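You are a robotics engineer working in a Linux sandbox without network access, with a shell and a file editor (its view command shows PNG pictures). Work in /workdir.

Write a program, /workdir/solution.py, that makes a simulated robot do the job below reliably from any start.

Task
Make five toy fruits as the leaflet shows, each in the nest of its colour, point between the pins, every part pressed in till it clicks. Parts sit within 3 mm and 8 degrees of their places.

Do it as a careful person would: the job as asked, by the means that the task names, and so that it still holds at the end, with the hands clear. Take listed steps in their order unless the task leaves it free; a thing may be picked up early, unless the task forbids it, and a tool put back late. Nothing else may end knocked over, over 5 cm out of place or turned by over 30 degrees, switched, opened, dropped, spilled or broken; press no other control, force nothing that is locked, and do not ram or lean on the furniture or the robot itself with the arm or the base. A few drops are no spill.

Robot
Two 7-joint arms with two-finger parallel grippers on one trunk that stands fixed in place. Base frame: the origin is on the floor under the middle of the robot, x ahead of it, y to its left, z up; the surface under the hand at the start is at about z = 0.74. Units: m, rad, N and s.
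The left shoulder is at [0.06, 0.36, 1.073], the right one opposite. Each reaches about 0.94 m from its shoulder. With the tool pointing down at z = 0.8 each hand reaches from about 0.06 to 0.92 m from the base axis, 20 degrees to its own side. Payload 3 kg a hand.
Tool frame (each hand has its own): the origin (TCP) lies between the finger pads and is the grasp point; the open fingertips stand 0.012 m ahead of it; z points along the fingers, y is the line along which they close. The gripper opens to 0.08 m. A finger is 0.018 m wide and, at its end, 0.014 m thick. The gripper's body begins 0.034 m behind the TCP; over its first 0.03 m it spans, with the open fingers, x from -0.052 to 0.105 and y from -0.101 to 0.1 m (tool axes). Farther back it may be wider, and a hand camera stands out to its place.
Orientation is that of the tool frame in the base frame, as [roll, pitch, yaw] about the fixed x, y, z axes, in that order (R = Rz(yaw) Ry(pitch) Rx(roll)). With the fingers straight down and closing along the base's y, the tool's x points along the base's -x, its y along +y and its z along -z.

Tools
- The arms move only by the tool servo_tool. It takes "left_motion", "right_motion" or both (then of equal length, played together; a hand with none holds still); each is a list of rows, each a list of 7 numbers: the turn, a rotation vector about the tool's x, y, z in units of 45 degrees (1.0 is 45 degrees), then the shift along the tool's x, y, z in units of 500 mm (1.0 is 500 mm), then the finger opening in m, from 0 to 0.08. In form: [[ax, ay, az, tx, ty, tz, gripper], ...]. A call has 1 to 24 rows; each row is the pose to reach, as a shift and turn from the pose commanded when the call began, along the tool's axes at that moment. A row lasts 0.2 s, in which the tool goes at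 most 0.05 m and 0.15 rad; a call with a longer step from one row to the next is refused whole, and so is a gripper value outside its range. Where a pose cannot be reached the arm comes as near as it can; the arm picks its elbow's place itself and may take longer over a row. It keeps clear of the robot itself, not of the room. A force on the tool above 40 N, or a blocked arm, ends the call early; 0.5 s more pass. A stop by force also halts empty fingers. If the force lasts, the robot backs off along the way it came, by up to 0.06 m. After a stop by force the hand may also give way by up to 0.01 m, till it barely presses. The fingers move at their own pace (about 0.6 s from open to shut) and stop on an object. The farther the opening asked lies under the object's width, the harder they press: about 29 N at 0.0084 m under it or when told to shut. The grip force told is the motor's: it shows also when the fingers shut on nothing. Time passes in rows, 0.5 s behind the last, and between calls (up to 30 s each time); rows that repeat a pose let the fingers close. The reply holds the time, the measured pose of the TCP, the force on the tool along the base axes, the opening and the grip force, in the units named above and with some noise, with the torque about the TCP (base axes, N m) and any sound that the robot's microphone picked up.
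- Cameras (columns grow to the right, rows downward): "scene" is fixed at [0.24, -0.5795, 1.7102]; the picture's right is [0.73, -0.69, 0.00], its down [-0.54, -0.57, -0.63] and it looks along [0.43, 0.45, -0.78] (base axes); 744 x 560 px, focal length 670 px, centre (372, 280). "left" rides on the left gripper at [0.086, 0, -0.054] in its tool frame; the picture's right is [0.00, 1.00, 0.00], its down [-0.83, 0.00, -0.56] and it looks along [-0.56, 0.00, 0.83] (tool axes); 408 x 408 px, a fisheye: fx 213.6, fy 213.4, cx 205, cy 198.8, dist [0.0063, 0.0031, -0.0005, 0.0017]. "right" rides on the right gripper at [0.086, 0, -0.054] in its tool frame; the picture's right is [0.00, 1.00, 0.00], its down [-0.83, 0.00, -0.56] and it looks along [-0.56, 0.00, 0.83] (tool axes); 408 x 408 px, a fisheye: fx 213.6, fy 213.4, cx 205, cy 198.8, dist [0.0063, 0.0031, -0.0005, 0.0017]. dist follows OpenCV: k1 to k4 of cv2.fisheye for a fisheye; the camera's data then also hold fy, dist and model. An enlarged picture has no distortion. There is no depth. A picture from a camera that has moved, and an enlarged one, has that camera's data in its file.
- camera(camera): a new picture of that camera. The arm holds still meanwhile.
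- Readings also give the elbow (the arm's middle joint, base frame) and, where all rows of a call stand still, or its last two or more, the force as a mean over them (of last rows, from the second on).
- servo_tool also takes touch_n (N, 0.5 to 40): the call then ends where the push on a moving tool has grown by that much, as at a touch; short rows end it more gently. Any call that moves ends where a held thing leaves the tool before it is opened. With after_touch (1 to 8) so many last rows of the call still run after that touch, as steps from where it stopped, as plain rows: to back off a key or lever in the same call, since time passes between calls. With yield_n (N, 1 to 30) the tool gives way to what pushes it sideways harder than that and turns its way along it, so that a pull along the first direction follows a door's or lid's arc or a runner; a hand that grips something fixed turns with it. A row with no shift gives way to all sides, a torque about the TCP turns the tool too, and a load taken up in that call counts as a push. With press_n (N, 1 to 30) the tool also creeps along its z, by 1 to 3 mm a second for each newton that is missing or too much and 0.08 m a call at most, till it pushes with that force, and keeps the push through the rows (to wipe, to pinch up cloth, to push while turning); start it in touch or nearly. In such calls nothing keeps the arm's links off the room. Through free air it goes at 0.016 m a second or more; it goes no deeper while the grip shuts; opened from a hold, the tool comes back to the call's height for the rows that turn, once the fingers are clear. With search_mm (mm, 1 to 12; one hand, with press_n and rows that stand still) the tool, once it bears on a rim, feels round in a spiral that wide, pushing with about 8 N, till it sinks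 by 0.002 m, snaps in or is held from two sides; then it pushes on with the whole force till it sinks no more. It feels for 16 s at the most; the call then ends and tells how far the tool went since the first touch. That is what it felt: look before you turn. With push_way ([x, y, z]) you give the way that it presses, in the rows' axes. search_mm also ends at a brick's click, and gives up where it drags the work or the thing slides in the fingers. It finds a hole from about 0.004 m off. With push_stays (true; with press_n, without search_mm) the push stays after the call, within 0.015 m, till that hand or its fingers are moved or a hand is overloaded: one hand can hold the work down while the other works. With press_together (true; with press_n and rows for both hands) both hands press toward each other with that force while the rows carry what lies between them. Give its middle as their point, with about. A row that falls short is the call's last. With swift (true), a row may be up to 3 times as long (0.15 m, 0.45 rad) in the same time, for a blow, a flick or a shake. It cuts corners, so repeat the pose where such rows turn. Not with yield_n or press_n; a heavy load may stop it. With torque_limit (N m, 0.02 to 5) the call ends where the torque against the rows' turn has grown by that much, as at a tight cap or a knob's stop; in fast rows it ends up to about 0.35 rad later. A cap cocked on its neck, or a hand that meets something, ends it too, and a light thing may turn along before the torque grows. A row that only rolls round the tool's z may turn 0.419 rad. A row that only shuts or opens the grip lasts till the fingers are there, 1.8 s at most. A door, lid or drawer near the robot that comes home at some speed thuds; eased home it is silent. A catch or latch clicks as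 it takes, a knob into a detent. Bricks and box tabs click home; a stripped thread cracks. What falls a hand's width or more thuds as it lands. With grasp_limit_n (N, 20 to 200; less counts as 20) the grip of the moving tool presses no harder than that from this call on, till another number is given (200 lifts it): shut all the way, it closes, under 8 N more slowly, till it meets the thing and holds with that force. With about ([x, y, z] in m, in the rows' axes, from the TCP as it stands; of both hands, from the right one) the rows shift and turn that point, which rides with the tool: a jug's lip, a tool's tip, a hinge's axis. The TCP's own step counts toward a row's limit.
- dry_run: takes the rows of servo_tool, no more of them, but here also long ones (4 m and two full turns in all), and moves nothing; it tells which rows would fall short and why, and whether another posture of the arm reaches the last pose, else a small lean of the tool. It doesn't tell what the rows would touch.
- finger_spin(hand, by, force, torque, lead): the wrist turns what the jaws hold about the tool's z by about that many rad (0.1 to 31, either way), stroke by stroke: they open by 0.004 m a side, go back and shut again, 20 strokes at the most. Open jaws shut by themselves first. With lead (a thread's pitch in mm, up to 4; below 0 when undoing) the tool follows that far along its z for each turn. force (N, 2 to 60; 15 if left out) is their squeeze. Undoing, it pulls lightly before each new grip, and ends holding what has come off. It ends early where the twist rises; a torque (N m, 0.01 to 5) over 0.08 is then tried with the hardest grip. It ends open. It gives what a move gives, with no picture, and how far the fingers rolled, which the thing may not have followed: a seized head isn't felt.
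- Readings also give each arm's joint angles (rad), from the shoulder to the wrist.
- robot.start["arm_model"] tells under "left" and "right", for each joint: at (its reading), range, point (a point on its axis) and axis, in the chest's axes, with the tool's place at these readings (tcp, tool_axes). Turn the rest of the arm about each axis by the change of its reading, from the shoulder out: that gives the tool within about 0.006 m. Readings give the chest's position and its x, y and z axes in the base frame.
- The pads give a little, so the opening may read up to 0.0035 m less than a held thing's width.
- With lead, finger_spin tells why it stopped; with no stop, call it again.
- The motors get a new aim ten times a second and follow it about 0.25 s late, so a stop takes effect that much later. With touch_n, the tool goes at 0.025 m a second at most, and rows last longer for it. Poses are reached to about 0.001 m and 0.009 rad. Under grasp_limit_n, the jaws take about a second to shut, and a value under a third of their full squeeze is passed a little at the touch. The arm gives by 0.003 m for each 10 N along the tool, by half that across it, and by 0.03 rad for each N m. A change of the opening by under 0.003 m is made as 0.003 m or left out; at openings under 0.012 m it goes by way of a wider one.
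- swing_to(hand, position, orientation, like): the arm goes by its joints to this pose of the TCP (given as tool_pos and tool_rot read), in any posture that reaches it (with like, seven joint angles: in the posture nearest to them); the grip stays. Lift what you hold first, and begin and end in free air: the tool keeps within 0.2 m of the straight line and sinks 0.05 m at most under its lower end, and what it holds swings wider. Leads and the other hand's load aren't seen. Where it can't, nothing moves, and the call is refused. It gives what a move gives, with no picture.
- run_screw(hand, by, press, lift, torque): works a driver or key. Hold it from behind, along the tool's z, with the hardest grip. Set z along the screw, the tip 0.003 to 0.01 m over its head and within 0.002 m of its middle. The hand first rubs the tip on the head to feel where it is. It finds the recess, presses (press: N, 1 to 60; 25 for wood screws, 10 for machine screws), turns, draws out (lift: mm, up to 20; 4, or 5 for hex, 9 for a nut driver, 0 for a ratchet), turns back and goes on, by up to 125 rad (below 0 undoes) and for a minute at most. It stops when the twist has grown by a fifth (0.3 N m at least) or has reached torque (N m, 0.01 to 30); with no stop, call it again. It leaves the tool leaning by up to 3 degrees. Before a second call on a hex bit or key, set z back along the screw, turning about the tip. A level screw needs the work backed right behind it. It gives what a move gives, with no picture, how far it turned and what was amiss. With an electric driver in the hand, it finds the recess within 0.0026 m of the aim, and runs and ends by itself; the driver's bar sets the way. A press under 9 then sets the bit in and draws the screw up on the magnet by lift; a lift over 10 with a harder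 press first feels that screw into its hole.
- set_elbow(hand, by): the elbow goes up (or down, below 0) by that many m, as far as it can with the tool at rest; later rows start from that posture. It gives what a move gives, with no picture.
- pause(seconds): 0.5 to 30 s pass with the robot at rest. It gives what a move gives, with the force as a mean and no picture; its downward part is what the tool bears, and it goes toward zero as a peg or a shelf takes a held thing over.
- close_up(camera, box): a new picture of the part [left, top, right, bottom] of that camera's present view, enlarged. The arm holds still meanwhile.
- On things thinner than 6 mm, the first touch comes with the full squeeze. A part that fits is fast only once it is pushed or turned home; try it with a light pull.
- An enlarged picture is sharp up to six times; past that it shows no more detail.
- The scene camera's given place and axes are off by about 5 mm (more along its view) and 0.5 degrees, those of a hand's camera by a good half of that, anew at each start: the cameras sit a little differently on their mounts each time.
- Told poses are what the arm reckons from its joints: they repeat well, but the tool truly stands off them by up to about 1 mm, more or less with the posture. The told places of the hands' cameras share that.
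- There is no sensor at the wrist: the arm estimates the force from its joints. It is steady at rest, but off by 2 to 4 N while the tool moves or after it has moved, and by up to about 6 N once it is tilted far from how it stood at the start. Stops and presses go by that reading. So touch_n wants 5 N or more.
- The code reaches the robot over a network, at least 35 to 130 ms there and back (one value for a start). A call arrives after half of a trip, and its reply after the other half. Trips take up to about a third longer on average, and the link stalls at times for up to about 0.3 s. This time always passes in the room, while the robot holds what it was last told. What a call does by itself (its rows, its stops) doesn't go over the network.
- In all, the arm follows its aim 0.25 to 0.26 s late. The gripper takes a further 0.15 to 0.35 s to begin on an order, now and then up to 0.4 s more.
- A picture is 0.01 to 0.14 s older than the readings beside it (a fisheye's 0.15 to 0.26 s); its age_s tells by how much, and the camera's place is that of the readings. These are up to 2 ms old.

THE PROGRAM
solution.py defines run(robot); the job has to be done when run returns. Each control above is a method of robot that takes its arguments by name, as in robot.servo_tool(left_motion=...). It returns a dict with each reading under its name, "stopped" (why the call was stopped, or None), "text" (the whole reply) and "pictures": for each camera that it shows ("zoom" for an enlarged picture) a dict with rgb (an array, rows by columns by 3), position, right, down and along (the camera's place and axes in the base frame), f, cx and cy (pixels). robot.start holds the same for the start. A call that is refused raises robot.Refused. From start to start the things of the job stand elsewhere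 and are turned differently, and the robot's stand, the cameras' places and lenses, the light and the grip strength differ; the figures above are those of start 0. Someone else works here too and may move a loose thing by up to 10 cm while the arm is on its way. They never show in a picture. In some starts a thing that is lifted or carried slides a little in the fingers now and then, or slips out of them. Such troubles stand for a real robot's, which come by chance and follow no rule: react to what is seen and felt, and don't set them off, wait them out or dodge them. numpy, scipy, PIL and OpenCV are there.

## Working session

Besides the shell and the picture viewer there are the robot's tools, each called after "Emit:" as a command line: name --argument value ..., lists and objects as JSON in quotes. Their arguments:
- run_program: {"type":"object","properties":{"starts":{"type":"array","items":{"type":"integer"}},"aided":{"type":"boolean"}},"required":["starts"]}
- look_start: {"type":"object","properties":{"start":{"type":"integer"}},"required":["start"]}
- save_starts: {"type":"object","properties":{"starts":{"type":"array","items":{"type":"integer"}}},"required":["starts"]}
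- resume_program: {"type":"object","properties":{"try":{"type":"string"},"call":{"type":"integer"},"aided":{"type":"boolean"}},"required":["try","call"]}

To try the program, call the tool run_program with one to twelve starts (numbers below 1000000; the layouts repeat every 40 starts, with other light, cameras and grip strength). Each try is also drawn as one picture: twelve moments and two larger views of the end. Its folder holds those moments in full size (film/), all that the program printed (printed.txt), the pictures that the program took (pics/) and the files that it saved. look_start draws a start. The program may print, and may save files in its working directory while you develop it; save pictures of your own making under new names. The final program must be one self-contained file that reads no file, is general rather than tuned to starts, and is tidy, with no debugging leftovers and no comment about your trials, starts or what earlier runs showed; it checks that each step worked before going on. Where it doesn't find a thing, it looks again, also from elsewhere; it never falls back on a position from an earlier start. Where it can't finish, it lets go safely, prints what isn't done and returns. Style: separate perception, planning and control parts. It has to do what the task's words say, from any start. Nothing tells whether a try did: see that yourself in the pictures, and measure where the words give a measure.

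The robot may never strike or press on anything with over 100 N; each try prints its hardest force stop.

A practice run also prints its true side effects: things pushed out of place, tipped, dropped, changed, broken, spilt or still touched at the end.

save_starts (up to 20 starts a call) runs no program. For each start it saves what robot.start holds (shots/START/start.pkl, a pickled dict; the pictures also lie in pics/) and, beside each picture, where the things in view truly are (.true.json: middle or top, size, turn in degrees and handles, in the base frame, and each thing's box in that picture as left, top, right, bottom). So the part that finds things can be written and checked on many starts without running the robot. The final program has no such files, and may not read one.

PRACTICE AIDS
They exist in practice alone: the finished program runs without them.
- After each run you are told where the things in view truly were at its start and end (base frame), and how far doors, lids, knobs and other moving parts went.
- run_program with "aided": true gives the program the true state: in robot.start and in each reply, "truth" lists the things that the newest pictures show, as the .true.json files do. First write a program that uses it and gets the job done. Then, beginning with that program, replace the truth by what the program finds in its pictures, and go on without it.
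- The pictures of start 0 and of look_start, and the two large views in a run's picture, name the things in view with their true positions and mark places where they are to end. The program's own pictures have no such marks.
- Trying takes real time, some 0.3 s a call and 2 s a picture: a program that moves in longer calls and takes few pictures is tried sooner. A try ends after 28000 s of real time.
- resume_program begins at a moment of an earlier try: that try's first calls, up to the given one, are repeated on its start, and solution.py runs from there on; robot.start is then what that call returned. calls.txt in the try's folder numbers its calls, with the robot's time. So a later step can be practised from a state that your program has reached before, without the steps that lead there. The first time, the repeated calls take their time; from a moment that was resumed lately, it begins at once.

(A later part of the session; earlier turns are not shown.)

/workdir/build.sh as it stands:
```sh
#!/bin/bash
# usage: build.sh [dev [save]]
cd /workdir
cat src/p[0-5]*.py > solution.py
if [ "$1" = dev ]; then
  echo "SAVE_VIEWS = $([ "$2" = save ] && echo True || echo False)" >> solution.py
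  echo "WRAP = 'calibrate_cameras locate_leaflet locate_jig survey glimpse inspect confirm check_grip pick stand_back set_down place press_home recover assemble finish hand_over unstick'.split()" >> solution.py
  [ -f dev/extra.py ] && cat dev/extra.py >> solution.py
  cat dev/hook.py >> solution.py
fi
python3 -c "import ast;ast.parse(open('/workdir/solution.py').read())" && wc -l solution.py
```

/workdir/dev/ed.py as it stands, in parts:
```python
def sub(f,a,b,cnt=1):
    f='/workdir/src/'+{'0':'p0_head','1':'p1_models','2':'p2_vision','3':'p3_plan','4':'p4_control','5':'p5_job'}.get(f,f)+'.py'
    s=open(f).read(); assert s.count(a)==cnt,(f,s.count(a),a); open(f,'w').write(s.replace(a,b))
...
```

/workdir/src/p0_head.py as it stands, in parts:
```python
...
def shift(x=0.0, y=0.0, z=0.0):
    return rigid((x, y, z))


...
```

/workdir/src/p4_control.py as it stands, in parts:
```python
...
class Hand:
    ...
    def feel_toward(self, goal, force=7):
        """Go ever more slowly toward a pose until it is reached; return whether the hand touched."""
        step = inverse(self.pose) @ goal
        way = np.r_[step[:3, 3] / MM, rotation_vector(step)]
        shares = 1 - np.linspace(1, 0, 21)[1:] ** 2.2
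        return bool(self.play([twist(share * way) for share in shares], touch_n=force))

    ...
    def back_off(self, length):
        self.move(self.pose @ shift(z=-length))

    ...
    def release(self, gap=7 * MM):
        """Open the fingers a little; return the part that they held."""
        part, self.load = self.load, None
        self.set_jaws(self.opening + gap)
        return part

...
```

```bash
cd /workdir && cat src/p4*.py; cat dev/hook.py; cat dev/x_common.py dev/x_init.py dev/x_stuck.py
```

```text
# ---------------------------------------------------------------------------------------
# Control
# ---------------------------------------------------------------------------------------

EMPTY_GRIP = 1.5 * MM
ELBOW_UP = [0, 0, 0, 2, 0, 1, 0]


class Trouble(Exception):
    """A step did not work out; the job looks again and tries anew."""


class Link:
    """Calls to the robot, with its latest readings and a count of the clicks heard."""

    def __init__(self, robot):
        self.robot = robot
        self.readings = robot.start
        self.clicks = 0

    def call(self, name, **arguments):
        try:
            reply = getattr(self.robot, name)(**arguments)
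        except self.robot.Refused as refusal:
            raise Trouble(f"{name} was refused: {refusal}") from refusal
        if "left_tool_pos" in reply:
            self.readings = reply
        sounds = " ".join(line for line in reply["text"].splitlines() if line.startswith("heard"))
        self.clicks += sounds.count("snap") + sounds.count("click")
        return reply


class Hand:
    """One gripper with its camera."""

    def __init__(self, link, side):
        self.link, self.side = link, side
        self.arm = Arm(link.robot.start, side)
        self.jaws = float(np.clip(self.opening, 0, 0.08))
        self.mount = CAMERA_MOUNT
        self.white = np.ones(3, np.float32)
        self.load = None                # the part that it holds
        self.grasp = None               # how that part was taken
        self.grip = None                # its pose in the tool's frame

    @property
    def pose(self):
        readings = self.link.readings
        return rigid(readings[self.side + "_tool_pos"],
                     Rotation.from_euler("xyz", readings[self.side + "_tool_rot"]).as_matrix())

    @property
    def opening(self):
        return self.link.readings[self.side + "_opening"]

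    @property
    def twisted(self):
        """Whether the elbow has wandered to the side, which costs the wrist its range."""
        return abs(self.link.readings[self.side + "_joint angles"][2]) > 0.9

    def untwist(self):
        readings = self.link.readings
        self.link.call("swing_to", hand=self.side, position=readings[self.side + "_tool_pos"],
                       orientation=readings[self.side + "_tool_rot"], like=ELBOW_UP)

    def play(self, steps, **options):
        """Play rows given as poses in the tool's present frame; return why they stopped, if so."""
        rows = [[*map(float, np.r_[rotation_vector(step) / 45, step[:3, 3] / 0.5]), self.jaws]
                for step in steps]
        stopped = self.link.call("servo_tool", **{self.side + "_motion": rows}, **options)["stopped"]
        if self.load is not None and self.opening < EMPTY_GRIP:
            raise Trouble(f"the {self.load} slipped out of the fingers")
        return stopped

    def follow(self, poses):
        poses = poses + poses[-1:] * 2
        for first in range(0, len(poses), 16):
            here = inverse(self.pose)
            stopped = self.play([here @ pose for pose in poses[first:first + 16]])
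            if stopped:
                raise Trouble(f"the {self.side} arm {stopped}")

    def move(self, *corners, exact=False):
        """Go by straight lines; an exact move then takes out what the arm fell short by."""
        legs = zip((self.pose,) + corners, corners)
        self.follow([pose for start, end in legs for pose in self.arm.between(start, end)])
        goal = corners[-1]
        for _ in range(2):
            if distance(self.pose, goal) > (0.35 * MM if exact else 5 * MM):
                self.follow(self.arm.between(self.pose, goal))
        if distance(self.pose, goal) > (2.5 * MM if exact else 20 * MM):
            raise Trouble(f"the {self.side} arm fell short")

    def feel_toward(self, goal, force=7):
        """Go ever more slowly toward a pose until it is reached; return whether the hand touched."""
        step = inverse(self.pose) @ goal
        way = np.r_[step[:3, 3] / MM, rotation_vector(step)]
        shares = 1 - np.linspace(1, 0, 21)[1:] ** 2.2
        return bool(self.play([twist(share * way) for share in shares], touch_n=force))

    def rise(self, height):
        self.move(shift(z=height) @ self.pose)

    def back_off(self, length):
        self.move(self.pose @ shift(z=-length))

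    def set_jaws(self, opening):
        if opening != self.jaws:
            self.jaws = float(min(opening, 0.08))
            self.play([np.eye(4)] * 3)

    def take(self, part, pose, grasp):
        """Shut the fingers on a part that lies at pose."""
        grip, width = inverse(self.pose) @ pose, grasp.hold.width
        self.set_jaws(0.0)
        if not -6 * MM < self.opening - width < 3 * MM:
            self.set_jaws(width + 7 * MM)
            raise Trouble(f"the fingers missed the {part}")
        self.load, self.grasp, self.grip = part, grasp, grip

    def release(self, gap=7 * MM):
        """Open the fingers a little; return the part that they held."""
        part, self.load = self.load, None
        self.set_jaws(self.opening + gap)
        return part

    def push_down(self, forces):
        """Push straight down, with one force after the other until something clicks."""
        clicks = self.link.clicks
        for force in forces:
            if self.link.clicks == clicks:
                down = [float(-component) for component in self.pose[2, :3]]
                self.play([np.eye(4)] * 10, press_n=force, push_way=down)

    def look(self, point, radius):
        """An enlarged picture of what lies within a radius of a point."""
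        camera = self.pose @ self.mount
        lens = self.link.robot.start["pictures"][self.side]
        size = np.array(lens["rgb"].shape[1::-1])
        local = transform(inverse(camera), point)
        off_axis = np.arctan2(np.hypot(*local[:2]), local[2])
        middle = unit(local[:2]) * off_axis * lens["f"] + [lens["cx"], lens["cy"]]
        half = np.clip(np.arctan(radius / np.linalg.norm(local)) * lens["f"], 30, 140)
        middle = np.clip(middle, half, size - half)
        box = [int(round(value)) for value in (*(middle - half), *(middle + half))]
        picture = self.link.call("close_up", camera=self.side, box=box)["pictures"]["zoom"]
        fingers = [transform(self.pose, cloud) for cloud in finger_clouds(self.opening)]
        return View(picture, camera, self.white).without(fingers)

    def calibrate(self):
        """Learn the camera's tint and, from the pads that it sees, its true place on the hand."""
        picture = self.link.call("camera", camera=self.side)["pictures"][self.side]
        self.white = white_balance(picture["rgb"][40:230, 60:350])
        views = [self.look(transform(self.pose, np.array([0, side * (self.opening / 2 + 0.005), 0.003])),
                           0.02) for side in (-1, 1)]
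        for view in views:
            view.pose, view.blind = CAMERA_MOUNT, 0 * view.blind
        fit = calibrate_mount(views, self.opening)
        if fit.quality > 0.6:
            self.mount = fit.pose
        return fit.quality > 0.6


# ======================= dev hook =======================
import pickle as _pk, time as _tm, traceback as _tb
np.set_printoptions(precision=2, suppress=True, linewidth=170)
VERBOSE = globals().get('VERBOSE', False)
_LOG = open("log.txt", "w", buffering=1)
_S = dict(n=0, t=0.0, truth={}, ov=0, save=SAVE_VIEWS)
def _log(*a):
    print(f"[{_S['n']:4d} {_S['t']:6.1f}]", *a, file=_LOG)
def _p(T):
    return f"({T[0,3]*1e3:.1f},{T[1,3]*1e3:.1f},{T[2,3]*1e3:.1f}) h{heading(T):.1f} l{lean(T):.1f}"
def _d(T):
    return f"d{np.round(T[:3,3]*1e3,1)} r{np.round(rotation_vector(T),1)}"
_print = print
def print(*a, **k):
    if "file" not in k: _log("PRINT", *a)
    _print(*a, **k)
_call = Link.call
def _c(self, name, **kw):
    _S['n'] += 1
    r = _call(self, name, **kw)
    _S['t'] = r.get('time_s', _S['t'])
    if r.get('truth'):
        _S['truth'] = r['truth']
    if VERBOSE and name == 'servo_tool':
        side = 'left' if 'left_motion' in kw else 'right'
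        _log('   v', side, len(kw[side + '_motion']), np.round(kw[side + '_motion'][-1], 2), r[side + '_tool_pos'], r[side + '_tool_rot'], r[side + '_joint angles'], r['text'].split('time_s')[0][:200].replace('\n', ' '))
    heard = [l for l in r['text'].splitlines() if l.startswith('heard')]
    opts = {k: v for k, v in kw.items() if not k.endswith('motion') and k not in ('box', 'camera', 'push_way')}
    if r.get('stopped') or heard or opts:
        side = 'left' if 'left_motion' in kw else 'right'
        _log('   call', name, opts, 'STOPPED ' + str(r['stopped']) if r.get('stopped') else '', heard, r.get(side + '_wrist_force'), r.get(side + '_tool_pos'), r.get(side + '_opening'))
    return r
Link.call = _c
_vi = View.__init__
def _v(self, picture, pose, white):
    _vi(self, picture, pose, white); self.picture = {k: picture[k] for k in ('rgb', 'f', 'cx', 'cy')}; self.white = white
View.__init__ = _v
_look = Hand.look
def _l(self, point, radius):
    v = _look(self, point, radius); v.n = _S['n']; v.tool = self.pose; v.side = self.side; v.opening = self.opening; v.truth = _S['truth']
    if _S['save']:
        _pk.dump(dict(picture=v.picture, white=v.white, pose=v.pose, tool=v.tool, side=v.side, opening=v.opening, truth=v.truth), open(f"v{v.n:04d}.pkl", "wb"))
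    return v
Hand.look = _l
def _ov(v, shape, pose, text):
    im = np.clip(v.image * 1.2, 0, 255).astype(np.uint8); im[::4, ::4][v.blind[::4, ::4] > 0] = (0, 0, 255)
    try:
        for a in v.project(transform(pose, shape.outline(v, pose)[0]))[::2]:
            cv2.circle(im, tuple(np.rint(np.clip(a, -999, 999)).astype(int).tolist()), 1, (255, 255, 255), -1)
    except Exception: pass
    cv2.putText(im, f"{getattr(v,'n',0)} " + text, (2, 14), 0, 0.5, (0, 255, 255), 1)
    cv2.imwrite(f"ov{getattr(v,'n',0):04d}.jpg", im[..., ::-1])
def _terr(v, kind, colour, pose):
    tr = getattr(v, 'truth', None)
    if not tr: return ''
    tr = tr['things'] if isinstance(tr, dict) else tr
    c = [t for t in tr if (('leaf sprig' in t['name']) if kind == 'sprig' else (colour in t['name'] and 'shell' in t['name']))]
    if not c: return ''
    ctr = transform(pose, np.array([-0.0006 if kind == 'sprig' else 0.0036, 0, 0]))
    t = min(c, key=lambda t: np.linalg.norm(np.array(t['centre'])[:2] - ctr[:2]) + 0.003 * (kind not in t['name']))
    return f"ERR {np.round((ctr - t['centre']) * 1e3, 1)} yaw {(heading(pose) - t['yaw'] - 90 + 180) % 360 - 180:.1f} [{t['name']}]"
_fp = find_part
def find_part(views, kind, colour, *a, **k):
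    t = _tm.process_time(); f = _fp(views, kind, colour, *a, **k); view = views[-1]
    if _S['save']: _pk.dump(dict(kind=kind, colour=colour, a=a, k=k, pose=f.pose, q=f.quality, why=_S.get('why'), views=[v.n for v in views], blind=[np.packbits(v.blind) for v in views]), open(f"f{view.n:04d}.pkl", "wb"))
    _log(f"  find{len(views)} {kind} {colour} q{f.quality:.2f} {_p(f.pose)} {_terr(view, kind, colour, f.pose)} {_tm.process_time()-t:.1f}s")
    for v in views: _ov(v, SHAPES[kind], f.pose, f"{kind} {colour} q{f.quality:.2f}")
    return f
_fj = fit_jig
def fit_jig(view, *a, **k):
    f = _fj(view, *a, **k); _log(f"  jig q{f.quality:.2f} {_p(f.pose)}"); _ov(view, LABELS, f.pose, f"jig q{f.quality:.2f}"); return f
_fo = fit_outline
def fit_outline(views, shape, colour, guess, *a, **k):
    f = _fo(views, shape, colour, guess, *a, **k)
    if 'visible' in k:
        v = views[0]; _log(f"  seat {colour} q{f.quality:.2f} {_p(guess)} -> {_p(f.pose)} {_terr(v, 'back', colour, f.pose)}"); _ov(v, shape, f.pose, f"seat q{f.quality:.2f}")
        _pk.dump(dict(picture=v.picture, white=v.white, pose=v.pose, tool=v.tool, side=v.side, opening=v.opening, truth=v.truth, colour=colour, guess=guess), open(f"seat{v.n:04d}.pkl", "wb"))
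    return f
_fl = find_leaflet
def find_leaflet(views):
    t = _tm.process_time(); f = _fl(views); _log(f"  leaflet q{f.quality:.2f} {_p(f.pose)} {_tm.process_time()-t:.1f}s"); return f
_cm = calibrate_mount
def calibrate_mount(*a):
    f = _cm(*a); _log(f"  mount q{f.quality:.2f} {_d(inverse(CAMERA_MOUNT) @ f.pose)}"); return f
_pt = plan_transfer
def plan_transfer(world, arms, part, *a, **k):
    t = _tm.process_time(); p = _pt(world, arms, part, *a, **k)
    _log(f"PLAN {part} at {_p(part.pose)}:", p and f"{p.grasp.side} {[k for k, v in globals().items() if v is p.grasp.hold][0]} az{p.grasp.azimuth} p{p.grasp.pitch} {'F' * p.grasp.flipped} -> {p.target} cost {p.cost:.0f}", f"{_tm.process_time()-t:.1f}s"); return p
_wrap_done = 1
def _wrap(name):
    f = getattr(Job, name)
    def g(self, *a, **k):
        _S['why'] = name
        _log(name, *[str(x) if isinstance(x, (str, Part)) else getattr(x, 'side', None) or getattr(x, 'colour', '') for x in a])
        g0 = getattr(a[0], 'grip', None) if a else None
        if name in ('confirm',) and isinstance(a[0], Hand): _log('  joints', a[0].side, self.link.readings[a[0].side + '_joint angles'])
        r = f(self, *a, **k)
        if name == 'check_grip': _log('  slide', _d(inverse(g0) @ a[0].grip), a[0].opening)
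        if name == 'pick' and r: _log('  grip', _d(a[0].grip), a[0].opening)
        if isinstance(r, np.ndarray) and r.shape == (4, 4): _log("  ->", name, _p(r), _d(r) if name in ('pick', 'measure_in_hand') else '', {s: h.opening for s, h in self.hands.items()})
        return r
    setattr(Job, name, g)
for _n in WRAP:
    if hasattr(Job, _n): _wrap(_n)
_run = run
def run(robot):
    try:
        _run(robot)
    except Exception:
        _log(_tb.format_exc()); _print(_tb.format_exc())
    _log("END cpu", _tm.process_time())
    _print("calls", _S['n'], "time", _S['t'])

# ---- experiment helpers (dev only) ----
import pickle
class Proxy:
    def __init__(self, robot, number):
        self._r = robot
        self.start = dict(pickle.load(open(f'/workdir/shots/{number}/start.pkl', 'rb')))
        self.start.update({k: v for k, v in robot.start.items() if k not in ('pictures',)})
        if 'left_tool_pos' not in robot.start:
            self.start.update({k: v for k, v in robot.pause(seconds=0.5).items() if k != 'pictures'})
    def __getattr__(self, name):
        return getattr(self._r, name)
def snap(hand, name, point=None, radius=0.035):
    v = hand.look(transform(hand.pose, np.array([0, 0, 0.008])) if point is None else point, radius)
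    im = np.clip(255 * (v.image / 255) ** 0.7, 0, 255).astype(np.uint8)
    cv2.putText(im, f'{name} {hand.opening*1e3:.1f}', (2, 30), 0, 0.6, (255, 0, 0), 2)
    cv2.imwrite(f's{_S["n"]:04d}.jpg', im[..., ::-1])
    return v

def init(robot):
    job = Job(robot); w = job.world
    job.calibrate_cameras(); job.locate_leaflet(); job.locate_jig(); job.survey(w.parts)
    w.note_layout()
    return job, w
def attempt(job, f, *a):
    try: return f(*a)
    except Trouble as t:
        print('trouble', t); job.recover()
def refind(job, part):
    if part.stray and not part.missing: job.inspect(part, part.pose[:3, 3])
    if part.missing: job.survey([part])
def flip_upright(job, part, hold, azimuth):
    w = job.world
    ob = w.obstacles([part])
    gs = [Grasp(s, hold, a, p, f) for s in job.arms for a in {azimuth, -azimuth} for p in (0, 10, -10, 20, -20) for f in (False, True)]
    g = min(gs, key=lambda g: reach_cost(job.arms[g.side], g.tool(part.pose)) + abs(g.pitch) + 0.05 * abs(job.arms[g.side].yaw(g.tool(part.pose))) + crowding_cost(g.tool(part.pose), hold.width, ob))
    hand = job.take_hand(g.side)
    if not job.pick(hand, part, g): job.pick(hand, part, g)
    job.hand_over(hand)

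# ---- experiment helpers (dev only) ----
import pickle
class Proxy:
    def __init__(self, robot, number):
        self._r = robot
        self.start = dict(pickle.load(open(f'/workdir/shots/{number}/start.pkl', 'rb')))
        self.start.update({k: v for k, v in robot.start.items() if k not in ('pictures',)})
        if 'left_tool_pos' not in robot.start:
            self.start.update({k: v for k, v in robot.pause(seconds=0.5).items() if k != 'pictures'})
    def __getattr__(self, name):
        return getattr(self._r, name)
def snap(hand, name, point=None, radius=0.035):
    v = hand.look(transform(hand.pose, np.array([0, 0, 0.008])) if point is None else point, radius)
    im = np.clip(255 * (v.image / 255) ** 0.7, 0, 255).astype(np.uint8)
    cv2.putText(im, f'{name} {hand.opening*1e3:.1f}', (2, 30), 0, 0.6, (255, 0, 0), 2)
    cv2.imwrite(f's{_S["n"]:04d}.jpg', im[..., ::-1])
    return v

def run(robot):
    job = Job(Proxy(robot, 8)); w = job.world
    job.hands['left'].mount = CAMERA_MOUNT @ twist(np.array([-0.4, -0.1, 5.1, -0.1, -0.2, 0]))
    job.hands['right'].mount = CAMERA_MOUNT @ twist(np.array([-4.4, 0.8, -7.1, 0, -0.3, -0.2]))
    w.jig = shift(0.5796, -0.1338, 0.7517)
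    w.nests = [Nest(c, o, {}) for c, o in zip(['orange', 'yellow', 'red', 'purple', 'green'], LABEL_OFFSETS)]
    nest = w.nests[0]; back = w.part_for('back', nest); back.pose = w.seat('back', nest); back.seated = True; back.missing = False; nest.parts['back'] = back
    part = w.part_for('sprig', nest); part.missing = False
    hand = job.hands['right']; job.active = 'right'
    hand.grasp = Grasp('right', LEAF_HOLD, 0, 0, False); seat = w.seat('sprig', nest)
    hand.grip = inverse(hand.grasp.tool(seat)) @ seat
    try: job.stand_back(hand, part, seat)
    except Trouble as t:
        print(t); job.recover()
    job.assemble('sprig', nest)
```

```bash
cd /workdir && cat src/p5*.py
```

```text
ATTEMPTS = 16
# Places from which the table is searched, group by group.
VANTAGES = [[(0.58, -0.3, 1.0), (0.58, 0.15, 1.0)]]
VANTAGES += [[(x, y, 0.94)] for x in (0.68, 0.48) for y in (-0.1, -0.42, 0.25)]
# Where on a lying part the fingertips press, and how far apart they stand for it.
FINGERTIP_PRESS = {"back": (shift(z=0.8 * MM), 0.018), "sprig": (shift(4.4 * MM, 0, 3.3 * MM), 0.0),
                   "face": (shift(z=16.8 * MM), 0.0)}


class Job:
    def __init__(self, robot):
        self.link = Link(robot)
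        self.hands = {side: Hand(self.link, side) for side in ("left", "right")}
        self.arms = {side: hand.arm for side, hand in self.hands.items()}
        self.world = World()
        self.active = None

    # Moving about

    def travel(self, hand, goal):
        obstacles = self.world.obstacles([each.load for each in self.hands.values()])
        hand.move(*route(hand.arm, hand.pose, goal, hand.opening, obstacles))

    def park(self, hand):
        home = shift(0.42, 1.25 * hand.arm.shoulder[1], 1.0) @ HAND_DOWN
        if distance(hand.pose, home) > 0.03:
            self.travel(hand, home)
        if hand.twisted:
            hand.untwist()

    def take_hand(self, side):
        """Give one hand the table, with the other out of its way."""
        for hand in self.hands.values():
            if hand.side != side or (hand.twisted and hand.load is None):
                self.park(hand)
        self.active = side
        return self.hands[side]

    def nearest_hand(self, tool):
        """The hand that takes a pose with ease, the one at work if it can."""
        return self.take_hand(max(self.arms, key=lambda side: min(self.arms[side].reserve(tool), 0.02)
                                  + 0.01 * (side == self.active)))

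    # Finding things

    def scan(self, place):
        """Pictures of the table round a place, from above it."""
        hand = self.take_hand("left" if place[1] > 0 else "right")
        hand.set_jaws(0.08)
        self.travel(hand, shift(*place) @ HAND_DOWN)
        camera = (hand.pose @ hand.mount)[:3, 3]
        tiles = camera + grid([0.12, 0.75], [-0.58, 0, 0.58], [-1]) * (camera[2] - PART_Z)
        return hand, [hand.look(tile, 0.45 * np.linalg.norm(tile - camera)) for tile in tiles]

    def calibrate_cameras(self):
        for hand in self.hands.values():
            hand.set_jaws(0.08)
            self.park(hand)
        for side, hand in self.hands.items():
            for x in (0.42, 0.34, 0.5):
                self.travel(hand, shift(x, 0.7 * hand.arm.shoulder[1], 0.92) @ HAND_DOWN)
                if hand.calibrate():
                    break
            else:
                raise Trouble(f"the {side} camera does not show the finger pads")

    def locate_leaflet(self):
        hand = self.take_hand("right")
        target = np.array([0.92, -0.1, TABLE_Z + 0.08])
        views = []
        for y in (0.02, -0.26):
            yaw = np.degrees(np.arctan2(target[1] - y, 0.42))
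            self.travel(hand, shift(0.52, y, 1.02) @ turn("z", yaw) @ turn("y", -28) @ HAND_DOWN)
            views.append(hand.look(target, 0.4))
        fit = find_leaflet(views)
        if fit.quality > 0.15:
            self.world.leaflet = fit.pose

    def locate_jig(self):
        for place in itertools.chain(*VANTAGES):
            guess = rough_jig(self.scan(place)[1])
            above = shift(*np.clip(guess[:2, 3], -0.45, 0.68), 0.95) @ HAND_DOWN
            hand = self.nearest_hand(above)
            self.travel(hand, above)
            view = hand.look(guess[:3, 3], 0.19)
            fit = fit_jig(view, guess, 6)
            colours = label_colours(view, fit.pose)
            if fit.quality > FAIR_FIT and len(set(colours)) == len(colours):
                self.world.jig = fit.pose
                self.world.nests = [Nest(*pair, {}) for pair in zip(colours, LABEL_OFFSETS)]
                return
        raise Trouble("the jig was not found")

    def glimpse(self, place, sightings, patches):
        """Scan from a place; add the parts that lie level to sightings, other colour to patches."""
        world = self.world
        hand, views = self.scan(place)
        for colour, seen in sightings.items():
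            seated = [part for part in world.parts if part.seated]
            hidden = world.lookalikes(colour, seated, 4 * MM)
            tried = []
            for spot in (spot for view in views for spot in coloured_spots(view.without(hidden), colour)):
                known = tried + [fit.pose[:3, 3] for _, fit in seen]
                if not on_table(spot) or any(np.linalg.norm(spot - other) < 0.022 for other in known):
                    continue
                tried.append(spot)
                kind, fit = identify(hand.look(spot, 0.045).without(hidden), colour, spot)
                if fit.quality < GOOD_FIT or not on_table(fit.pose[:3, 3]):
                    patches[colour].append((fit.quality, spot))
                elif all(distance(fit.pose, other.pose) > 0.012 for _, other in seen):
                    seen.append((kind, fit))

    def survey(self, needed):
        """Find the loose parts anew, from more and more places until the needed ones are there."""
        world = self.world
        sightings = {colour: [] for colour in COLOURS if world.loose(colour)}
        inspected = []
        for places in VANTAGES:
            patches = {colour: [] for colour in sightings}
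            for place in places:
                self.glimpse(place, sightings, patches)
            for colour, seen in sightings.items():
                world.assign(colour, seen)
            for part in needed:
                for _, spot in sorted(patches[part.colour], key=lambda entry: -entry[0])[:3]:
                    known = inspected + [(other.colour, other.pose[:3, 3]) for other in world.placed()]
                    if part.missing and not any(colour == part.colour and np.linalg.norm(spot - place) < 0.02
                                                for colour, place in known):
                        inspected.append((part.colour, spot))
                        self.inspect(part, spot)
                        if not part.missing:
                            sightings[part.colour].append((part.kind, Fit(part.pose, 1.0)))
            if not any(part.missing for part in needed):
                return

    def look_at(self, hand, part, point, radius):
        """A picture for measuring a part, blind to other things of its colour."""
        hidden = self.world.lookalikes(part.colour, self.world.placed([part]), 1.5 * MM)
        return hand.look(point, radius).without(hidden)

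    def inspect(self, part, spot):
        """Measure a part that may lie in any way near a spot, looking from several sides."""
        obstacles = self.world.obstacles()
        looks = {side: plan_looks(arm, spot, obstacles) for side, arm in self.arms.items()}
        hand = self.take_hand(max(looks, key=lambda side: looks[side][0] + 0.1 * (side == self.active)))
        hand.set_jaws(0.08)
        views = []
        for tool in looks[hand.side][1]:
            self.travel(hand, tool)
            views.append(self.look_at(hand, part, spot, 0.05))
        fit = find_tumbled(views, part.kind, part.colour, spot) if views else Fit(None, 0.0)
        found = fit.quality >= FAIR_FIT
        part.hidden = found and not part.missing and agree(fit.pose, part.pose)
        part.missing, part.stray = not found, False
        if found:
            part.pose = fit.pose

    def confirm(self, hand, part):
        """Measure a loose part anew from close by; it is a stray unless it lies much as expected."""
        view = self.look_at(hand, part, part.pose[:3, 3], 0.038)
        fit = find_part([view], part.kind, part.colour, around(part.pose, [0], [-20, 20]), 0.02,
                        spread=(4, 4, 4, 2, 2, 10))
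        clear = fit.quality >= (FAIR_FIT if agree(fit.pose, part.pose) else GOOD_FIT)
        if clear:
            part.pose = fit.pose
        part.stray, part.hidden = not (clear or part.hidden), False
        return not part.stray

    def measure_seat(self, hand, kind, nest, tool):
        """Measure a seat from close by with the hand that is to use it, turned as it will be."""
        world = self.world
        if kind == "back":
            label = world.label(nest)[:3, 3]
            self.travel(hand, look_pose(tool, label + [0, 0, 0.01]))
            fit = fit_jig(hand.look(label, 0.07), world.jig, 2)
            if fit.quality > 0.45:
                world.jig = fit.pose
        else:
            back = nest.parts["back"]
            self.travel(hand, look_pose(tool, back.pose[:3, 3]))
            fit = fit_outline([hand.look(back.pose[:3, 3], 0.032)], SHAPES["back"], back.colour, back.pose,
                              np.array([2, 2, 0.5, 0.3, 0.3, 3]), visible=lambda points: points[:, 2] > -4 * MM)
            if fit.quality > 0.5:
                back.pose = fit.pose
        return world.seat(kind, nest)

    def check_grip(self, hand, strict=True):
        """Measure how the held part sits in the fingers; if strict, only a small slide will do."""
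        part, guess = hand.load, hand.pose @ hand.grip
        fit = find_held(self.look_at(hand, part, guess[:3, 3], 0.03), part.kind, part.colour, guess)
        slide = max(distance(fit.pose, guess) / (2 * MM), angle(fit.pose, guess) / 4) if strict else 0
        if slide > 3 or fit.quality < (FAIR_FIT if slide < 1 else GOOD_FIT):
            raise Trouble(f"the {part} has shifted in the fingers")
        hand.grip = inverse(hand.pose) @ fit.pose

    # Handling parts

    def pick(self, hand, part, grasp):
        """Grip and lift a part; return False if it lies too differently for the planned grasp."""
        world = self.world
        planned = part.pose
        hand.set_jaws(0.06)
        self.travel(hand, look_pose(grasp.tool(planned), planned[:3, 3]))
        if not self.confirm(hand, part) or distance(part.pose, planned) > 0.01 or angle(part.pose, planned) > 12:
            return False
        for other in world.placed([part]):
            if not other.seated and distance(other.pose, part.pose) < 0.075:
                self.confirm(hand, other)
        tool = grasp.tool(part.pose, world.floor(part.pose[:3, 3]) - 2 * MM)
        hand.set_jaws(best_opening(tool, grasp.hold.width, world.obstacles([part]))[0])
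        hand.move(tool @ shift(z=-0.028), exact=True)
        hand.feel_toward(tool)
        if (inverse(hand.pose) @ grasp.tool(part.pose))[2, 3] + grasp.hold.depth > FINGERTIP + 2.5 * MM:
            raise Trouble(f"the fingers met something beside the {part}")
        hand.take(part, part.pose, grasp)
        part.pressed = False
        hand.rise(0.035)
        return True

    def stand_back(self, hand, part, pose):
        """Leave a part that was let go at pose, and check that a loose one has stayed there."""
        part.pose = pose
        hand.move(look_pose(hand.pose, pose[:3, 3]))
        if part.seated:
            return
        hand.set_jaws(0.06)
        if not self.confirm(hand, part) and part.kind == "sprig":
            hand.set_jaws(0.0)
            if hand.opening >= EMPTY_GRIP:
                # A leaf has wedged itself into a pad; the other hand can pull it out.
                hand.load = part
                self.hand_over(hand)

    def set_down(self, hand, goal=None):
        """Lay the held part on the table, by touch."""
        if goal is None:
            goal = plan_rest(self.world, hand.arm, hand.load, hand.grip)
        tool = goal @ inverse(hand.grip)
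        self.travel(hand, shift(z=0.03) @ tool)
        hand.feel_toward(shift(z=-3 * MM) @ tool, force=6)
        self.stand_back(hand, hand.release(), goal)

    def hand_over(self, giver):
        """Pass the held part to the other hand, which lays it down turned over."""
        part = giver.load
        taking, meeting = plan_handover(self.world, self.arms, part, giver.grasp)
        taker = self.hands[taking.side]
        taker.set_jaws(taking.hold.width + 0.012)
        self.travel(giver, meeting @ inverse(giver.grip))
        self.travel(taker, taking.tool(meeting) @ shift(z=-0.08))
        self.check_grip(giver, strict=False)
        pose = giver.pose @ giver.grip
        taker.move(taking.tool(pose) @ shift(z=-0.028), exact=True)
        if taker.feel_toward(taking.tool(pose)):
            raise Trouble(f"the hands touched while passing the {part}")
        taker.take(part, pose, taking)
        giver.release(gap=0.016)
        giver.back_off(0.08)
        self.set_down(self.take_hand(taker.side))

    def place(self, hand, nest):
        """Bring the held part onto its seat; shells are pressed while they are still held."""
        part = hand.load
        seat = self.measure_seat(hand, part.kind, nest, self.world.seat(part.kind, nest) @ inverse(hand.grip))
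        self.check_grip(hand)
        tool = seat @ inverse(hand.grip)
        clicks = self.link.clicks
        hand.move(shift(z=0.03) @ tool)
        hand.move(shift(z=6 * MM) @ tool, exact=True)
        if part.kind == "sprig":
            hand.move(shift(z=1 * MM) @ tool, exact=True)
        else:
            hand.push_down((14, 21))
        hand.release()
        part.seated = self.link.clicks > clicks
        self.stand_back(hand, part, seat)

    def press_home(self, part, seat):
        """Press a part that lies on its seat with the fingertips."""
        touch, opening = FINGERTIP_PRESS[part.kind]
        tool = rigid((part.pose @ touch)[:3, 3], seat[:3, :3]) @ HAND_DOWN @ shift(z=-FINGERTIP)
        hand = self.nearest_hand(tool)
        hand.set_jaws(opening)
        self.travel(hand, shift(z=0.03) @ tool)
        clicks = self.link.clicks
        part.pressed = part.stray = True
        hand.move(shift(z=4 * MM) @ tool, exact=True)
        hand.push_down((16, 23, 30))
        hand.rise(0.035)
        if self.link.clicks > clicks:
            part.pose, part.seated, part.stray = seat, True, False

    def transfer(self, part, nest, failed):
        """Take a part one move nearer to its seat; grasps that don't work are added to failed."""
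        plan = plan_transfer(self.world, self.arms, part, nest, self.active, failed)
        if plan is None:
            part.stray = True
            raise Trouble(f"neither hand can take the {part}")
        hand = self.take_hand(plan.grasp.side)
        failed.append(plan.grasp)
        if not self.pick(hand, part, plan.grasp):
            failed.pop()
            return
        failed.clear()
        if plan.target == "seat":
            self.place(hand, nest)
        elif plan.target == "table":
            self.set_down(hand, plan.goal)
        else:
            self.hand_over(hand)

    def clear_hands(self):
        """After trouble: draw the hands back, and lay down or give up what they hold."""
        self.link.call("pause", seconds=1.5)
        for hand in sorted(self.hands.values(), key=lambda hand: hand.load is not None):
            part = hand.load
            if part is not None and hand.opening >= EMPTY_GRIP:
                self.set_down(self.take_hand(hand.side))
                continue
            if part is not None:
                part.pose, part.missing, hand.load = hand.pose @ hand.grip, True, None
            if hand.pose[2, 3] < TRAVEL_Z - 0.02 or tool_lean(hand.pose) > 60:
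                hand.back_off(0.04)

    def recover(self):
        for _ in range(3):
            try:
                return self.clear_hands()
            except Trouble as trouble:
                print(f"While recovering: {trouble}")
        for hand in self.hands.values():
            if hand.load is not None:
                hand.load.missing = True
                hand.release()

    # The job

    def locate(self, part):
        """Look for a part if its place is in doubt; return whether it is known."""
        for _ in range(3):
            if part.stray and not part.missing:
                self.inspect(part, part.pose[:3, 3])
            if part.missing:
                self.survey([part])
            if part.missing or not part.stray:
                break
        return not part.missing

    def assemble(self, kind, nest):
        """Get one part clicked home, trying in other ways where a step fails."""
        part, failed = self.world.part_for(kind, nest), []
        for _ in range(ATTEMPTS):
            try:
                if not self.locate(part):
                    print(f"The {kind} of the {nest.colour} fruit was not found.")
                    return
                seat = self.world.seat(kind, nest)
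                if lies_in_place(part, seat) and not part.pressed:
                    self.press_home(part, seat)
                else:
                    self.transfer(part, nest, failed)
            except Trouble as trouble:
                print(f"{nest.colour} fruit: {trouble}")
                self.recover()
            if part.seated:
                nest.parts[kind] = part
                return

    def work(self):
        world = self.world
        self.calibrate_cameras()
        self.locate_leaflet()
        self.locate_jig()
        self.survey(world.parts)
        world.note_layout()
        for batch in (world.nests[:1], world.nests[1:]):
            for step, kind in enumerate(KINDS):
                for nest in batch:
                    if len(nest.parts) == step:
                        self.assemble(kind, nest)

    def finish(self):
        undone = [f"{nest.colour} {kind}" for nest in self.world.nests for kind in KINDS
                  if kind not in nest.parts]
        if self.world.nests:
            print("Not done: " + ", ".join(undone) if undone else "All five fruits are made.")
        for hand in self.hands.values():
            self.park(hand)


def run(robot):
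    job = Job(robot)
    for stage in (job.work, job.finish):
        try:
            stage()
        except Trouble as trouble:
            print(f"Not done: {trouble}")
            job.recover()
```

```bash
cd /workdir && ls runs | tail -8 && cat runs/038_start8/log.txt | cut -c1-260 && ls runs/038_start8 runs/038_start8/pics | head -60
```

```text
031_start8
032_start8
033_start8
034_start8
035_start8
036_start8
037_start8
038_start8
[   0    0.0] stand_back right sprig 
[   2  450.2] confirm right sprig
[   2  450.2]   joints right [0.724, 0.625, -0.162, 1.852, 0.175, 0.656, 0.316]
[   3  450.2]   find1 sprig leaf q0.00 (604.1,-9.8,770.7) h0.0 l0.0 ERR [ -8.5 -10.8 -56.3] yaw 2.0 [dark leaf sprig] 0.0s
[   4  456.3] hand_over right
[  10  472.2] check_grip right
[  11  472.2]   find1 sprig leaf q0.28 (480.8,-1.4,885.8) h0.1 l89.7 ERR [ 0.2  1.6 -2.2] yaw 28.1 [dark leaf sprig] 0.1s
[  11  472.2]   find1 sprig leaf q0.73 (479.5,-2.7,887.6) h2.8 l74.5 ERR [-1.1  0.3 -0.3] yaw 30.8 [dark leaf sprig] 0.3s
[  11  472.2]   slide d[-0.2 -1.6  2.9] r[-15.6   4.   -9. ] 0.0344
[  15  482.0]    call servo_tool {'touch_n': 7}  [] [-0.1, 1.0, -2.1] [0.4813, 0.0018, 0.8864] 0.034
[  18  486.2]    call servo_tool {} STOPPED stopped in row 3 (left hand): the force on the tool passed its limit at 62 N (the readings are from after the stop); the commanded pose is now the measured one [] [-5.9, -8.1, 0.6] [0.465, -0.0284, 0.8909] 0.05
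[  18  486.2] PRINT the right arm stopped in row 3 (left hand): the force on the tool passed its limit at 62 N (the readings are from after the stop); the commanded pose is now the measured one
[  18  486.2] recover
[  19  488.3]    call pause {'seconds': 1.5}  [] [-0.3, -4.8, -1.0] [0.4649, -0.0264, 0.8904] 0.0499
[  21  491.0] assemble sprig orange
[  21  491.0] survey 
[  21  491.0] glimpse   
[  34  507.5]   find1 face red q0.95 (589.4,-418.7,759.4) h-3.0 l1.8 ERR [ 0.   0.1 -8.7] yaw -1.0 [red face shell] 0.2s
[  35  507.5]   find1 back red q0.76 (625.3,-133.1,769.3) h-0.8 l3.2 ERR [0.9 0.9 7.2] yaw -0.8 [red back shell] 0.5s
[  36  507.5]   find1 back red q0.00 (898.8,-223.8,760.0) h0.0 l0.0 ERR [274.4 -89.8  -2. ] yaw 0.0 [red back shell] 0.0s
[  37  507.5]   find1 face orange q0.98 (650.8,-434.1,760.6) h-32.5 l1.1 ERR [-1.2 -0.  -7.5] yaw -0.5 [orange face shell] 0.2s
[  38  507.5]   find1 back orange q0.00 (902.2,-178.0,760.0) h0.0 l0.0 ERR [ 277.8 -168.    -2. ] yaw 0.0 [orange back shell] 0.0s
[  39  507.5]   find1 face yellow q0.99 (707.2,-477.6,759.6) h22.3 l0.9 ERR [-0.5 -0.2 -8.5] yaw -0.7 [yellow face shell] 0.2s
[  40  507.5]   find1 back yellow q0.00 (900.5,-200.9,760.0) h0.0 l0.0 ERR [ 194.1 -344.9    8. ] yaw 2.0 [yellow back shell] 0.0s
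[  41  507.5]   find1 back yellow q0.78 (708.6,148.4,756.6) h-2.4 l3.2 ERR [2.2 4.3 4.6] yaw -0.4 [yellow back shell] 0.5s
[  42  507.5]   find1 face green q0.88 (648.9,-499.1,760.2) h2.1 l1.3 ERR [-0.5  0.  -7.9] yaw -0.9 [green face shell] 0.3s
[  43  507.5]   find1 back green q0.75 (637.8,152.4,767.5) h-50.9 l6.9 ERR [-2.9 -9.4 15.4] yaw -3.9 [green back shell] 0.5s
[  44  507.5]   find1 back green q0.00 (895.1,-270.1,760.0) h0.0 l0.0 ERR [ 255.7 -429.1    8. ] yaw 47.0 [green back shell] 0.0s
[  45  507.5]   find1 sprig leaf q0.82 (604.4,-136.1,771.4) h1.6 l37.8 ERR [-2.1 -2.1  4.1] yaw 1.6 [dark leaf sprig] 0.4s
[  46  507.5]   find1 sprig leaf q0.87 (496.9,-22.6,744.6) h-108.4 l5.6 ERR [-0.9 -2.   2.6] yaw -0.4 [dark leaf sprig] 0.4s
[  47  507.5]   find1 sprig leaf q0.96 (748.4,-303.1,759.0) h-2.7 l5.5 ERR [-1.2 -0.   1. ] yaw 0.3 [dark leaf sprig] 0.2s
[  48  507.5]   find1 sprig leaf q0.93 (748.7,-242.6,758.2) h8.4 l5.9 ERR [-0.9  0.4  0.1] yaw 0.4 [dark leaf sprig] 0.2s
[  49  507.5]   find1 sprig leaf q0.85 (703.7,-69.5,742.6) h56.1 l4.3 ERR [-0.6 -0.   0.6] yaw 0.1 [dark leaf sprig] 0.4s
[  50  507.5]   find1 face purple q0.95 (588.0,-485.5,756.8) h-62.6 l0.9 ERR [  0.6  -1.7 -11.2] yaw -0.6 [purple face shell] 0.2s
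[  51  507.5]   find1 back purple q0.44 (678.6,189.0,758.4) h11.9 l10.4 ERR [ -1.9 -13.3   7. ] yaw -161.1 [purple back shell] 0.5s
[  51  507.5] glimpse   
[  61  522.4]   find1 back red q0.83 (625.9,-137.9,766.2) h0.1 l2.0 ERR [ 1.5 -3.9  4.1] yaw 0.1 [red back shell] 0.5s
[  62  522.4]   find1 back red q0.00 (898.2,-265.0,760.0) h0.0 l0.0 ERR [ 273.8 -131.    -2. ] yaw 0.0 [red back shell] 0.0s
[  63  522.4]   find1 back orange q0.00 (901.4,-218.7,760.0) h0.0 l0.0 ERR [ 277.  -208.7   -2. ] yaw 0.0 [orange back shell] 0.0s
[  64  522.4]   find1 back yellow q0.90 (705.7,144.2,759.7) h-2.0 l0.3 ERR [-0.7  0.   7.7] yaw -0.0 [yellow back shell] 0.2s
[  65  522.4]   find1 back yellow q0.00 (899.6,-241.3,760.0) h0.0 l0.0 ERR [ 193.2 -385.3    8. ] yaw 2.0 [yellow back shell] 0.0s
[  66  522.4]   find1 back green q0.88 (640.2,161.7,759.8) h-47.0 l0.2 ERR [-0.4  0.1  7.8] yaw 0.0 [green back shell] 0.3s
[  67  522.4]   find1 back green q0.00 (894.4,-310.9,760.0) h0.0 l0.0 ERR [ 255.  -469.9    8. ] yaw 47.0 [green back shell] 0.1s
[  68  522.4]   find1 sprig leaf q0.89 (496.6,-18.4,745.9) h-108.3 l6.6 ERR [-1.2  2.2  3.8] yaw -0.3 [dark leaf sprig] 0.2s
[  69  522.4]   find1 sprig leaf q0.89 (496.7,-18.6,745.5) h-108.2 l6.7 ERR [-1.2  2.   3.4] yaw -0.2 [dark leaf sprig] 0.2s
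[  70  522.4]   find1 sprig leaf q0.86 (702.9,-68.2,742.6) h55.5 l5.1 ERR [-1.5  1.3  0.5] yaw -0.5 [dark leaf sprig] 0.3s
[  71  522.4]   find1 back purple q0.81 (686.3,203.2,758.9) h172.8 l0.3 ERR [-1.3  0.6  6.9] yaw -0.2 [purple back shell] 0.5s
[  71  522.4] inspect sprig 
[  80  542.9]   find3 sprig leaf q0.88 (749.7,-302.8,758.0) h-2.5 l5.8 ERR [ 0.1  0.2 -0. ] yaw 0.5 [dark leaf sprig] 1.4s
[  80  542.9] PLAN sprig at (749.7,-302.8,758.0) h-2.5 l5.8: right LEAF_HOLD az0 p0  -> seat cost 9 0.1s
[  80  542.9] pick right sprig right
[  83  552.5] confirm right sprig
[  83  552.5]   joints right [-0.251, 0.766, 0.372, 1.712, -0.45, 0.648, 0.412]
[  84  552.5]   find1 sprig leaf q0.99 (749.6,-302.8,757.7) h-2.7 l5.6 ERR [ 0.   0.2 -0.4] yaw 0.3 [dark leaf sprig] 0.2s
[  84  552.5] confirm right sprig
[  84  552.5]   joints right [-0.251, 0.766, 0.372, 1.712, -0.45, 0.648, 0.412]
[  85  552.5]   find1 sprig leaf q0.94 (749.0,-242.2,758.3) h8.3 l5.9 ERR [-0.5  0.7  0.2] yaw 0.3 [dark leaf sprig] 0.2s
[  89  561.5]    call servo_tool {'touch_n': 7}  [] [-0.8, -2.1, 1.1] [0.7393, -0.3024, 0.7619] 0.045
[  91  564.8]   grip d[-9.9  0.1  5.2] r[ -0.1 179.8  -0.1] 0.0382
[  91  564.8] place right orange
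[  93  568.6]   seat orange q0.99 (624.1,-9.8,769.7) h0.0 l0.0 -> (624.6,-10.1,770.1) h0.3 l0.1 ERR [ 0.2 -0.1  8.1] yaw 0.3 [orange back shell]
[  93  568.6] check_grip right
[  94  568.6]   find1 sprig leaf q0.93 (632.7,-10.2,823.9) h0.0 l0.2 ERR [-0.9 -0.2 -0.1] yaw 0.0 [dark leaf sprig] 0.1s
[  94  568.6]   find1 sprig leaf q0.83 (632.8,-10.3,823.9) h-0.1 l0.8 ERR [-0.8 -0.3 -0.1] yaw -0.1 [dark leaf sprig] 0.1s
[  94  568.6]   slide d[-0.5 -0.1  0.8] r[ 0. -0. -0.] 0.0382
[  98  574.3] stand_back right sprig 
[ 100  577.0] confirm right sprig
[ 100  577.0]   joints right [0.124, 0.7, 0.485, 1.806, -0.45, 0.75, 0.836]
[ 101  577.0]   find1 sprig leaf q0.95 (604.6,-10.3,772.0) h0.9 l0.6 ERR [-1.  -0.4  0. ] yaw -0.1 [dark leaf sprig] 0.2s
[ 101  577.0] press_home sprig 
[ 107  586.5]    call servo_tool {'press_n': 16}  ['heard: snap'] [-6.3, -3.7, 16.4] [0.6085, -0.0104, 0.7856] 0.0
[ 109  589.0] END cpu 14.535056836
runs/038_start8:
calls.txt
film
film.png
log.txt
ov0003.jpg
ov0011.jpg
ov0034.jpg
ov0035.jpg
ov0036.jpg
ov0037.jpg
ov0038.jpg
ov0039.jpg
ov0040.jpg
ov0041.jpg
ov0042.jpg
ov0043.jpg
ov0044.jpg
ov0045.jpg
ov0046.jpg
ov0047.jpg
ov0048.jpg
ov0049.jpg
ov0050.jpg
ov0051.jpg
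ov0061.jpg
ov0062.jpg
ov0063.jpg
ov0064.jpg
ov0065.jpg
ov0066.jpg
ov0067.jpg
ov0068.jpg
ov0069.jpg
ov0070.jpg
ov0071.jpg
ov0074.jpg
ov0077.jpg
ov0080.jpg
ov0084.jpg
ov0085.jpg
ov0093.jpg
ov0094.jpg
ov0101.jpg
pics
printed.txt
seat0093.pkl
solution.py

runs/038_start8/pics:
411_right.json
411_right.png
414_zoom.json
414_zoom.png
423_zoom.json
423_zoom.png
441_zoom.json
441_zoom.png
442_zoom.json
442_zoom.png
```

View /workdir/runs/038_start8/ov0011.jpg

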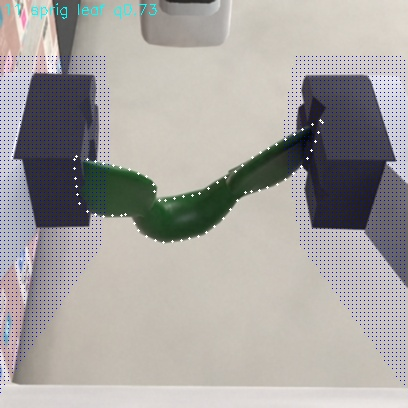

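```bash
cd /workdir && sed -n 365,392p runs/038_start8/calls.txt | cut -c1-250; ls runs/038_start8/film
```

```text
365 446.2 s servo_tool
366 447.8 s servo_tool
367 447.8 s close_up
368 447.9 s camera
369 449.1 s servo_tool
370 450.2 s servo_tool
371 450.3 s close_up
372 456.3 s servo_tool
373 457.9 s servo_tool
374 461.7 s servo_tool
375 463.2 s servo_tool
376 467.0 s servo_tool
377 470.8 s servo_tool
378 472.2 s servo_tool
379 472.2 s close_up
380 475.1 s servo_tool
381 476.2 s servo_tool
382 477.4 s servo_tool
383 482.0 s servo_tool
384 483.6 s servo_tool
385 485.1 s servo_tool
386 486.2 s servo_tool
387 488.3 s pause
388 489.7 s servo_tool
389 491.0 s servo_tool
390 494.8 s servo_tool
391 498.6 s servo_tool
392 501.0 s servo_tool
00_448s.png
01_472s.png
02_472s.png
03_499s.png
04_499s.png
05_525s.png
06_525s.png
07_553s.png
08_553s.png
09_583s.png
10_583s.png
11_589s.png
```

```bash
cd /workdir/dev && cat ed.py && python3 - <<'E'
from ed import *
sub('5','''        giver.release(gap=0.016)
        giver.back_off(0.08)
''','''        giver.release(gap=0.08)
        giver.feel_toward(giver.pose @ shift(z=-0.02), force=20)
        giver.back_off(0.06)
''')
E
cd .. && echo "VERBOSE = True" >> dev/extra.py && ./build.sh dev
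```

```text
def sub(f,a,b,cnt=1):
    f='/workdir/src/'+{'0':'p0_head','1':'p1_models','2':'p2_vision','3':'p3_plan','4':'p4_control','5':'p5_job'}.get(f,f)+'.py'
    s=open(f).read(); assert s.count(a)==cnt,(f,s.count(a),a); open(f,'w').write(s.replace(a,b))
def cut(f,a,b,new):
    f='/workdir/src/'+{'0':'p0_head','1':'p1_models','2':'p2_vision','3':'p3_plan','4':'p4_control','5':'p5_job'}.get(f,f)+'.py'
    s=open(f).read(); assert s.count(a)==1,(f,s.count(a),a); i=s.index(a); j=s.index(b,i+1) if b else len(s); open(f,'w').write(s[:i]+new+s[j:])
1733 solution.py
```

Emit:
resume_program --try "031_start8" --call 368 --aided true

```text
start 8: the program ran to its end; ended at 1024 s after 356 calls; force stops 0; side effects: none; picture: runs/039_start8/film.png
truly, at the start (base frame, m): orange back shell middle [0.578, 0.181, 0.752], turned -52.0 degrees; dark leaf sprig middle [0.747, -0.056, 0.758], turned -86.0 degrees; orange face shell middle [0.655, -0.436, 0.768], turned -122.0 degrees; yellow back shell middle [0.71, 0.144, 0.752], turned -92.0 degrees; dark leaf sprig middle [0.748, -0.116, 0.758], turned -97.0 degrees; yellow face shell middle [0.711, -0.476, 0.768], turned -67.0 degrees; red back shell middle [0.596, 0.123, 0.752], turned -7.0 degrees; dark leaf sprig middle [0.748, -0.18, 0.758], turned -88.0 degrees; red face shell middle [0.593, -0.419, 0.768], turned -92.0 degrees; purple back shell middle [0.684, 0.203, 0.752], turned 83.0 degrees; dark leaf sprig middle [0.749, -0.243, 0.758], turned -82.0 degrees; purple face shell middle [0.589, -0.487, 0.768], turned -152.0 degrees; green back shell middle [0.643, 0.159, 0.752], turned -137.0 degrees; dark leaf sprig middle [0.749, -0.303, 0.758], turned -93.0 degrees; green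 face shell middle [0.653, -0.499, 0.768], turned -87.0 degrees; small steel tray middle [0.639, 0.161, 0.747], turned 13.0 degrees
truly, at the end (base frame, m): orange back shell middle [0.628, -0.01, 0.762], turned -90.0 degrees; dark leaf sprig middle [0.704, -0.07, 0.742], turned -34.0 degrees; orange face shell middle [0.655, -0.436, 0.768], turned -122.0 degrees; yellow back shell middle [0.71, 0.144, 0.752], turned -92.0 degrees; dark leaf sprig middle [0.605, -0.01, 0.771], turned -88.0 degrees; yellow face shell middle [0.711, -0.476, 0.768], turned -67.0 degrees; red back shell middle [0.628, -0.134, 0.762], turned -90.0 degrees; dark leaf sprig middle [0.476, -0.023, 0.742], turned -14.0 degrees; red face shell middle [0.593, -0.419, 0.768], turned -92.0 degrees; purple back shell middle [0.684, 0.203, 0.752], turned 83.0 degrees; dark leaf sprig middle [0.749, -0.243, 0.758], turned -82.0 degrees; purple face shell middle [0.589, -0.487, 0.768], turned -152.0 degrees; green back shell middle [0.643, 0.159, 0.752], turned -137.0 degrees; dark leaf sprig middle [0.749, -0.303, 0.758], turned -93.0 degrees; green face shell middle [0.653, -0.499, 0.768], turned -87.0 degrees; small steel tray middle [0.639, 0.161, 0.747], turned 13.0 degrees
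the sprig slipped out of the fingers
orange fruit: the sprig has shifted in the fingers
orange fruit: the sprig has shifted in the fingers
orange fruit: the sprig has shifted in the fingers
orange fruit: the sprig has shifted in the fingers
orange fruit: the sprig has shifted in the fingers
orange fruit: the sprig has shifted in the fingers
orange fruit: the sprig has shifted in the fingers
orange fruit: the sprig has shifted in the fingers
orange fruit: the sprig has shifted in the fingers
orange fruit: the sprig has shifted in the fingers
orange fruit: the sprig has shifted in the fingers
orange fruit: the sprig has shifted in the fingers
calls 356 time 1023.5
```

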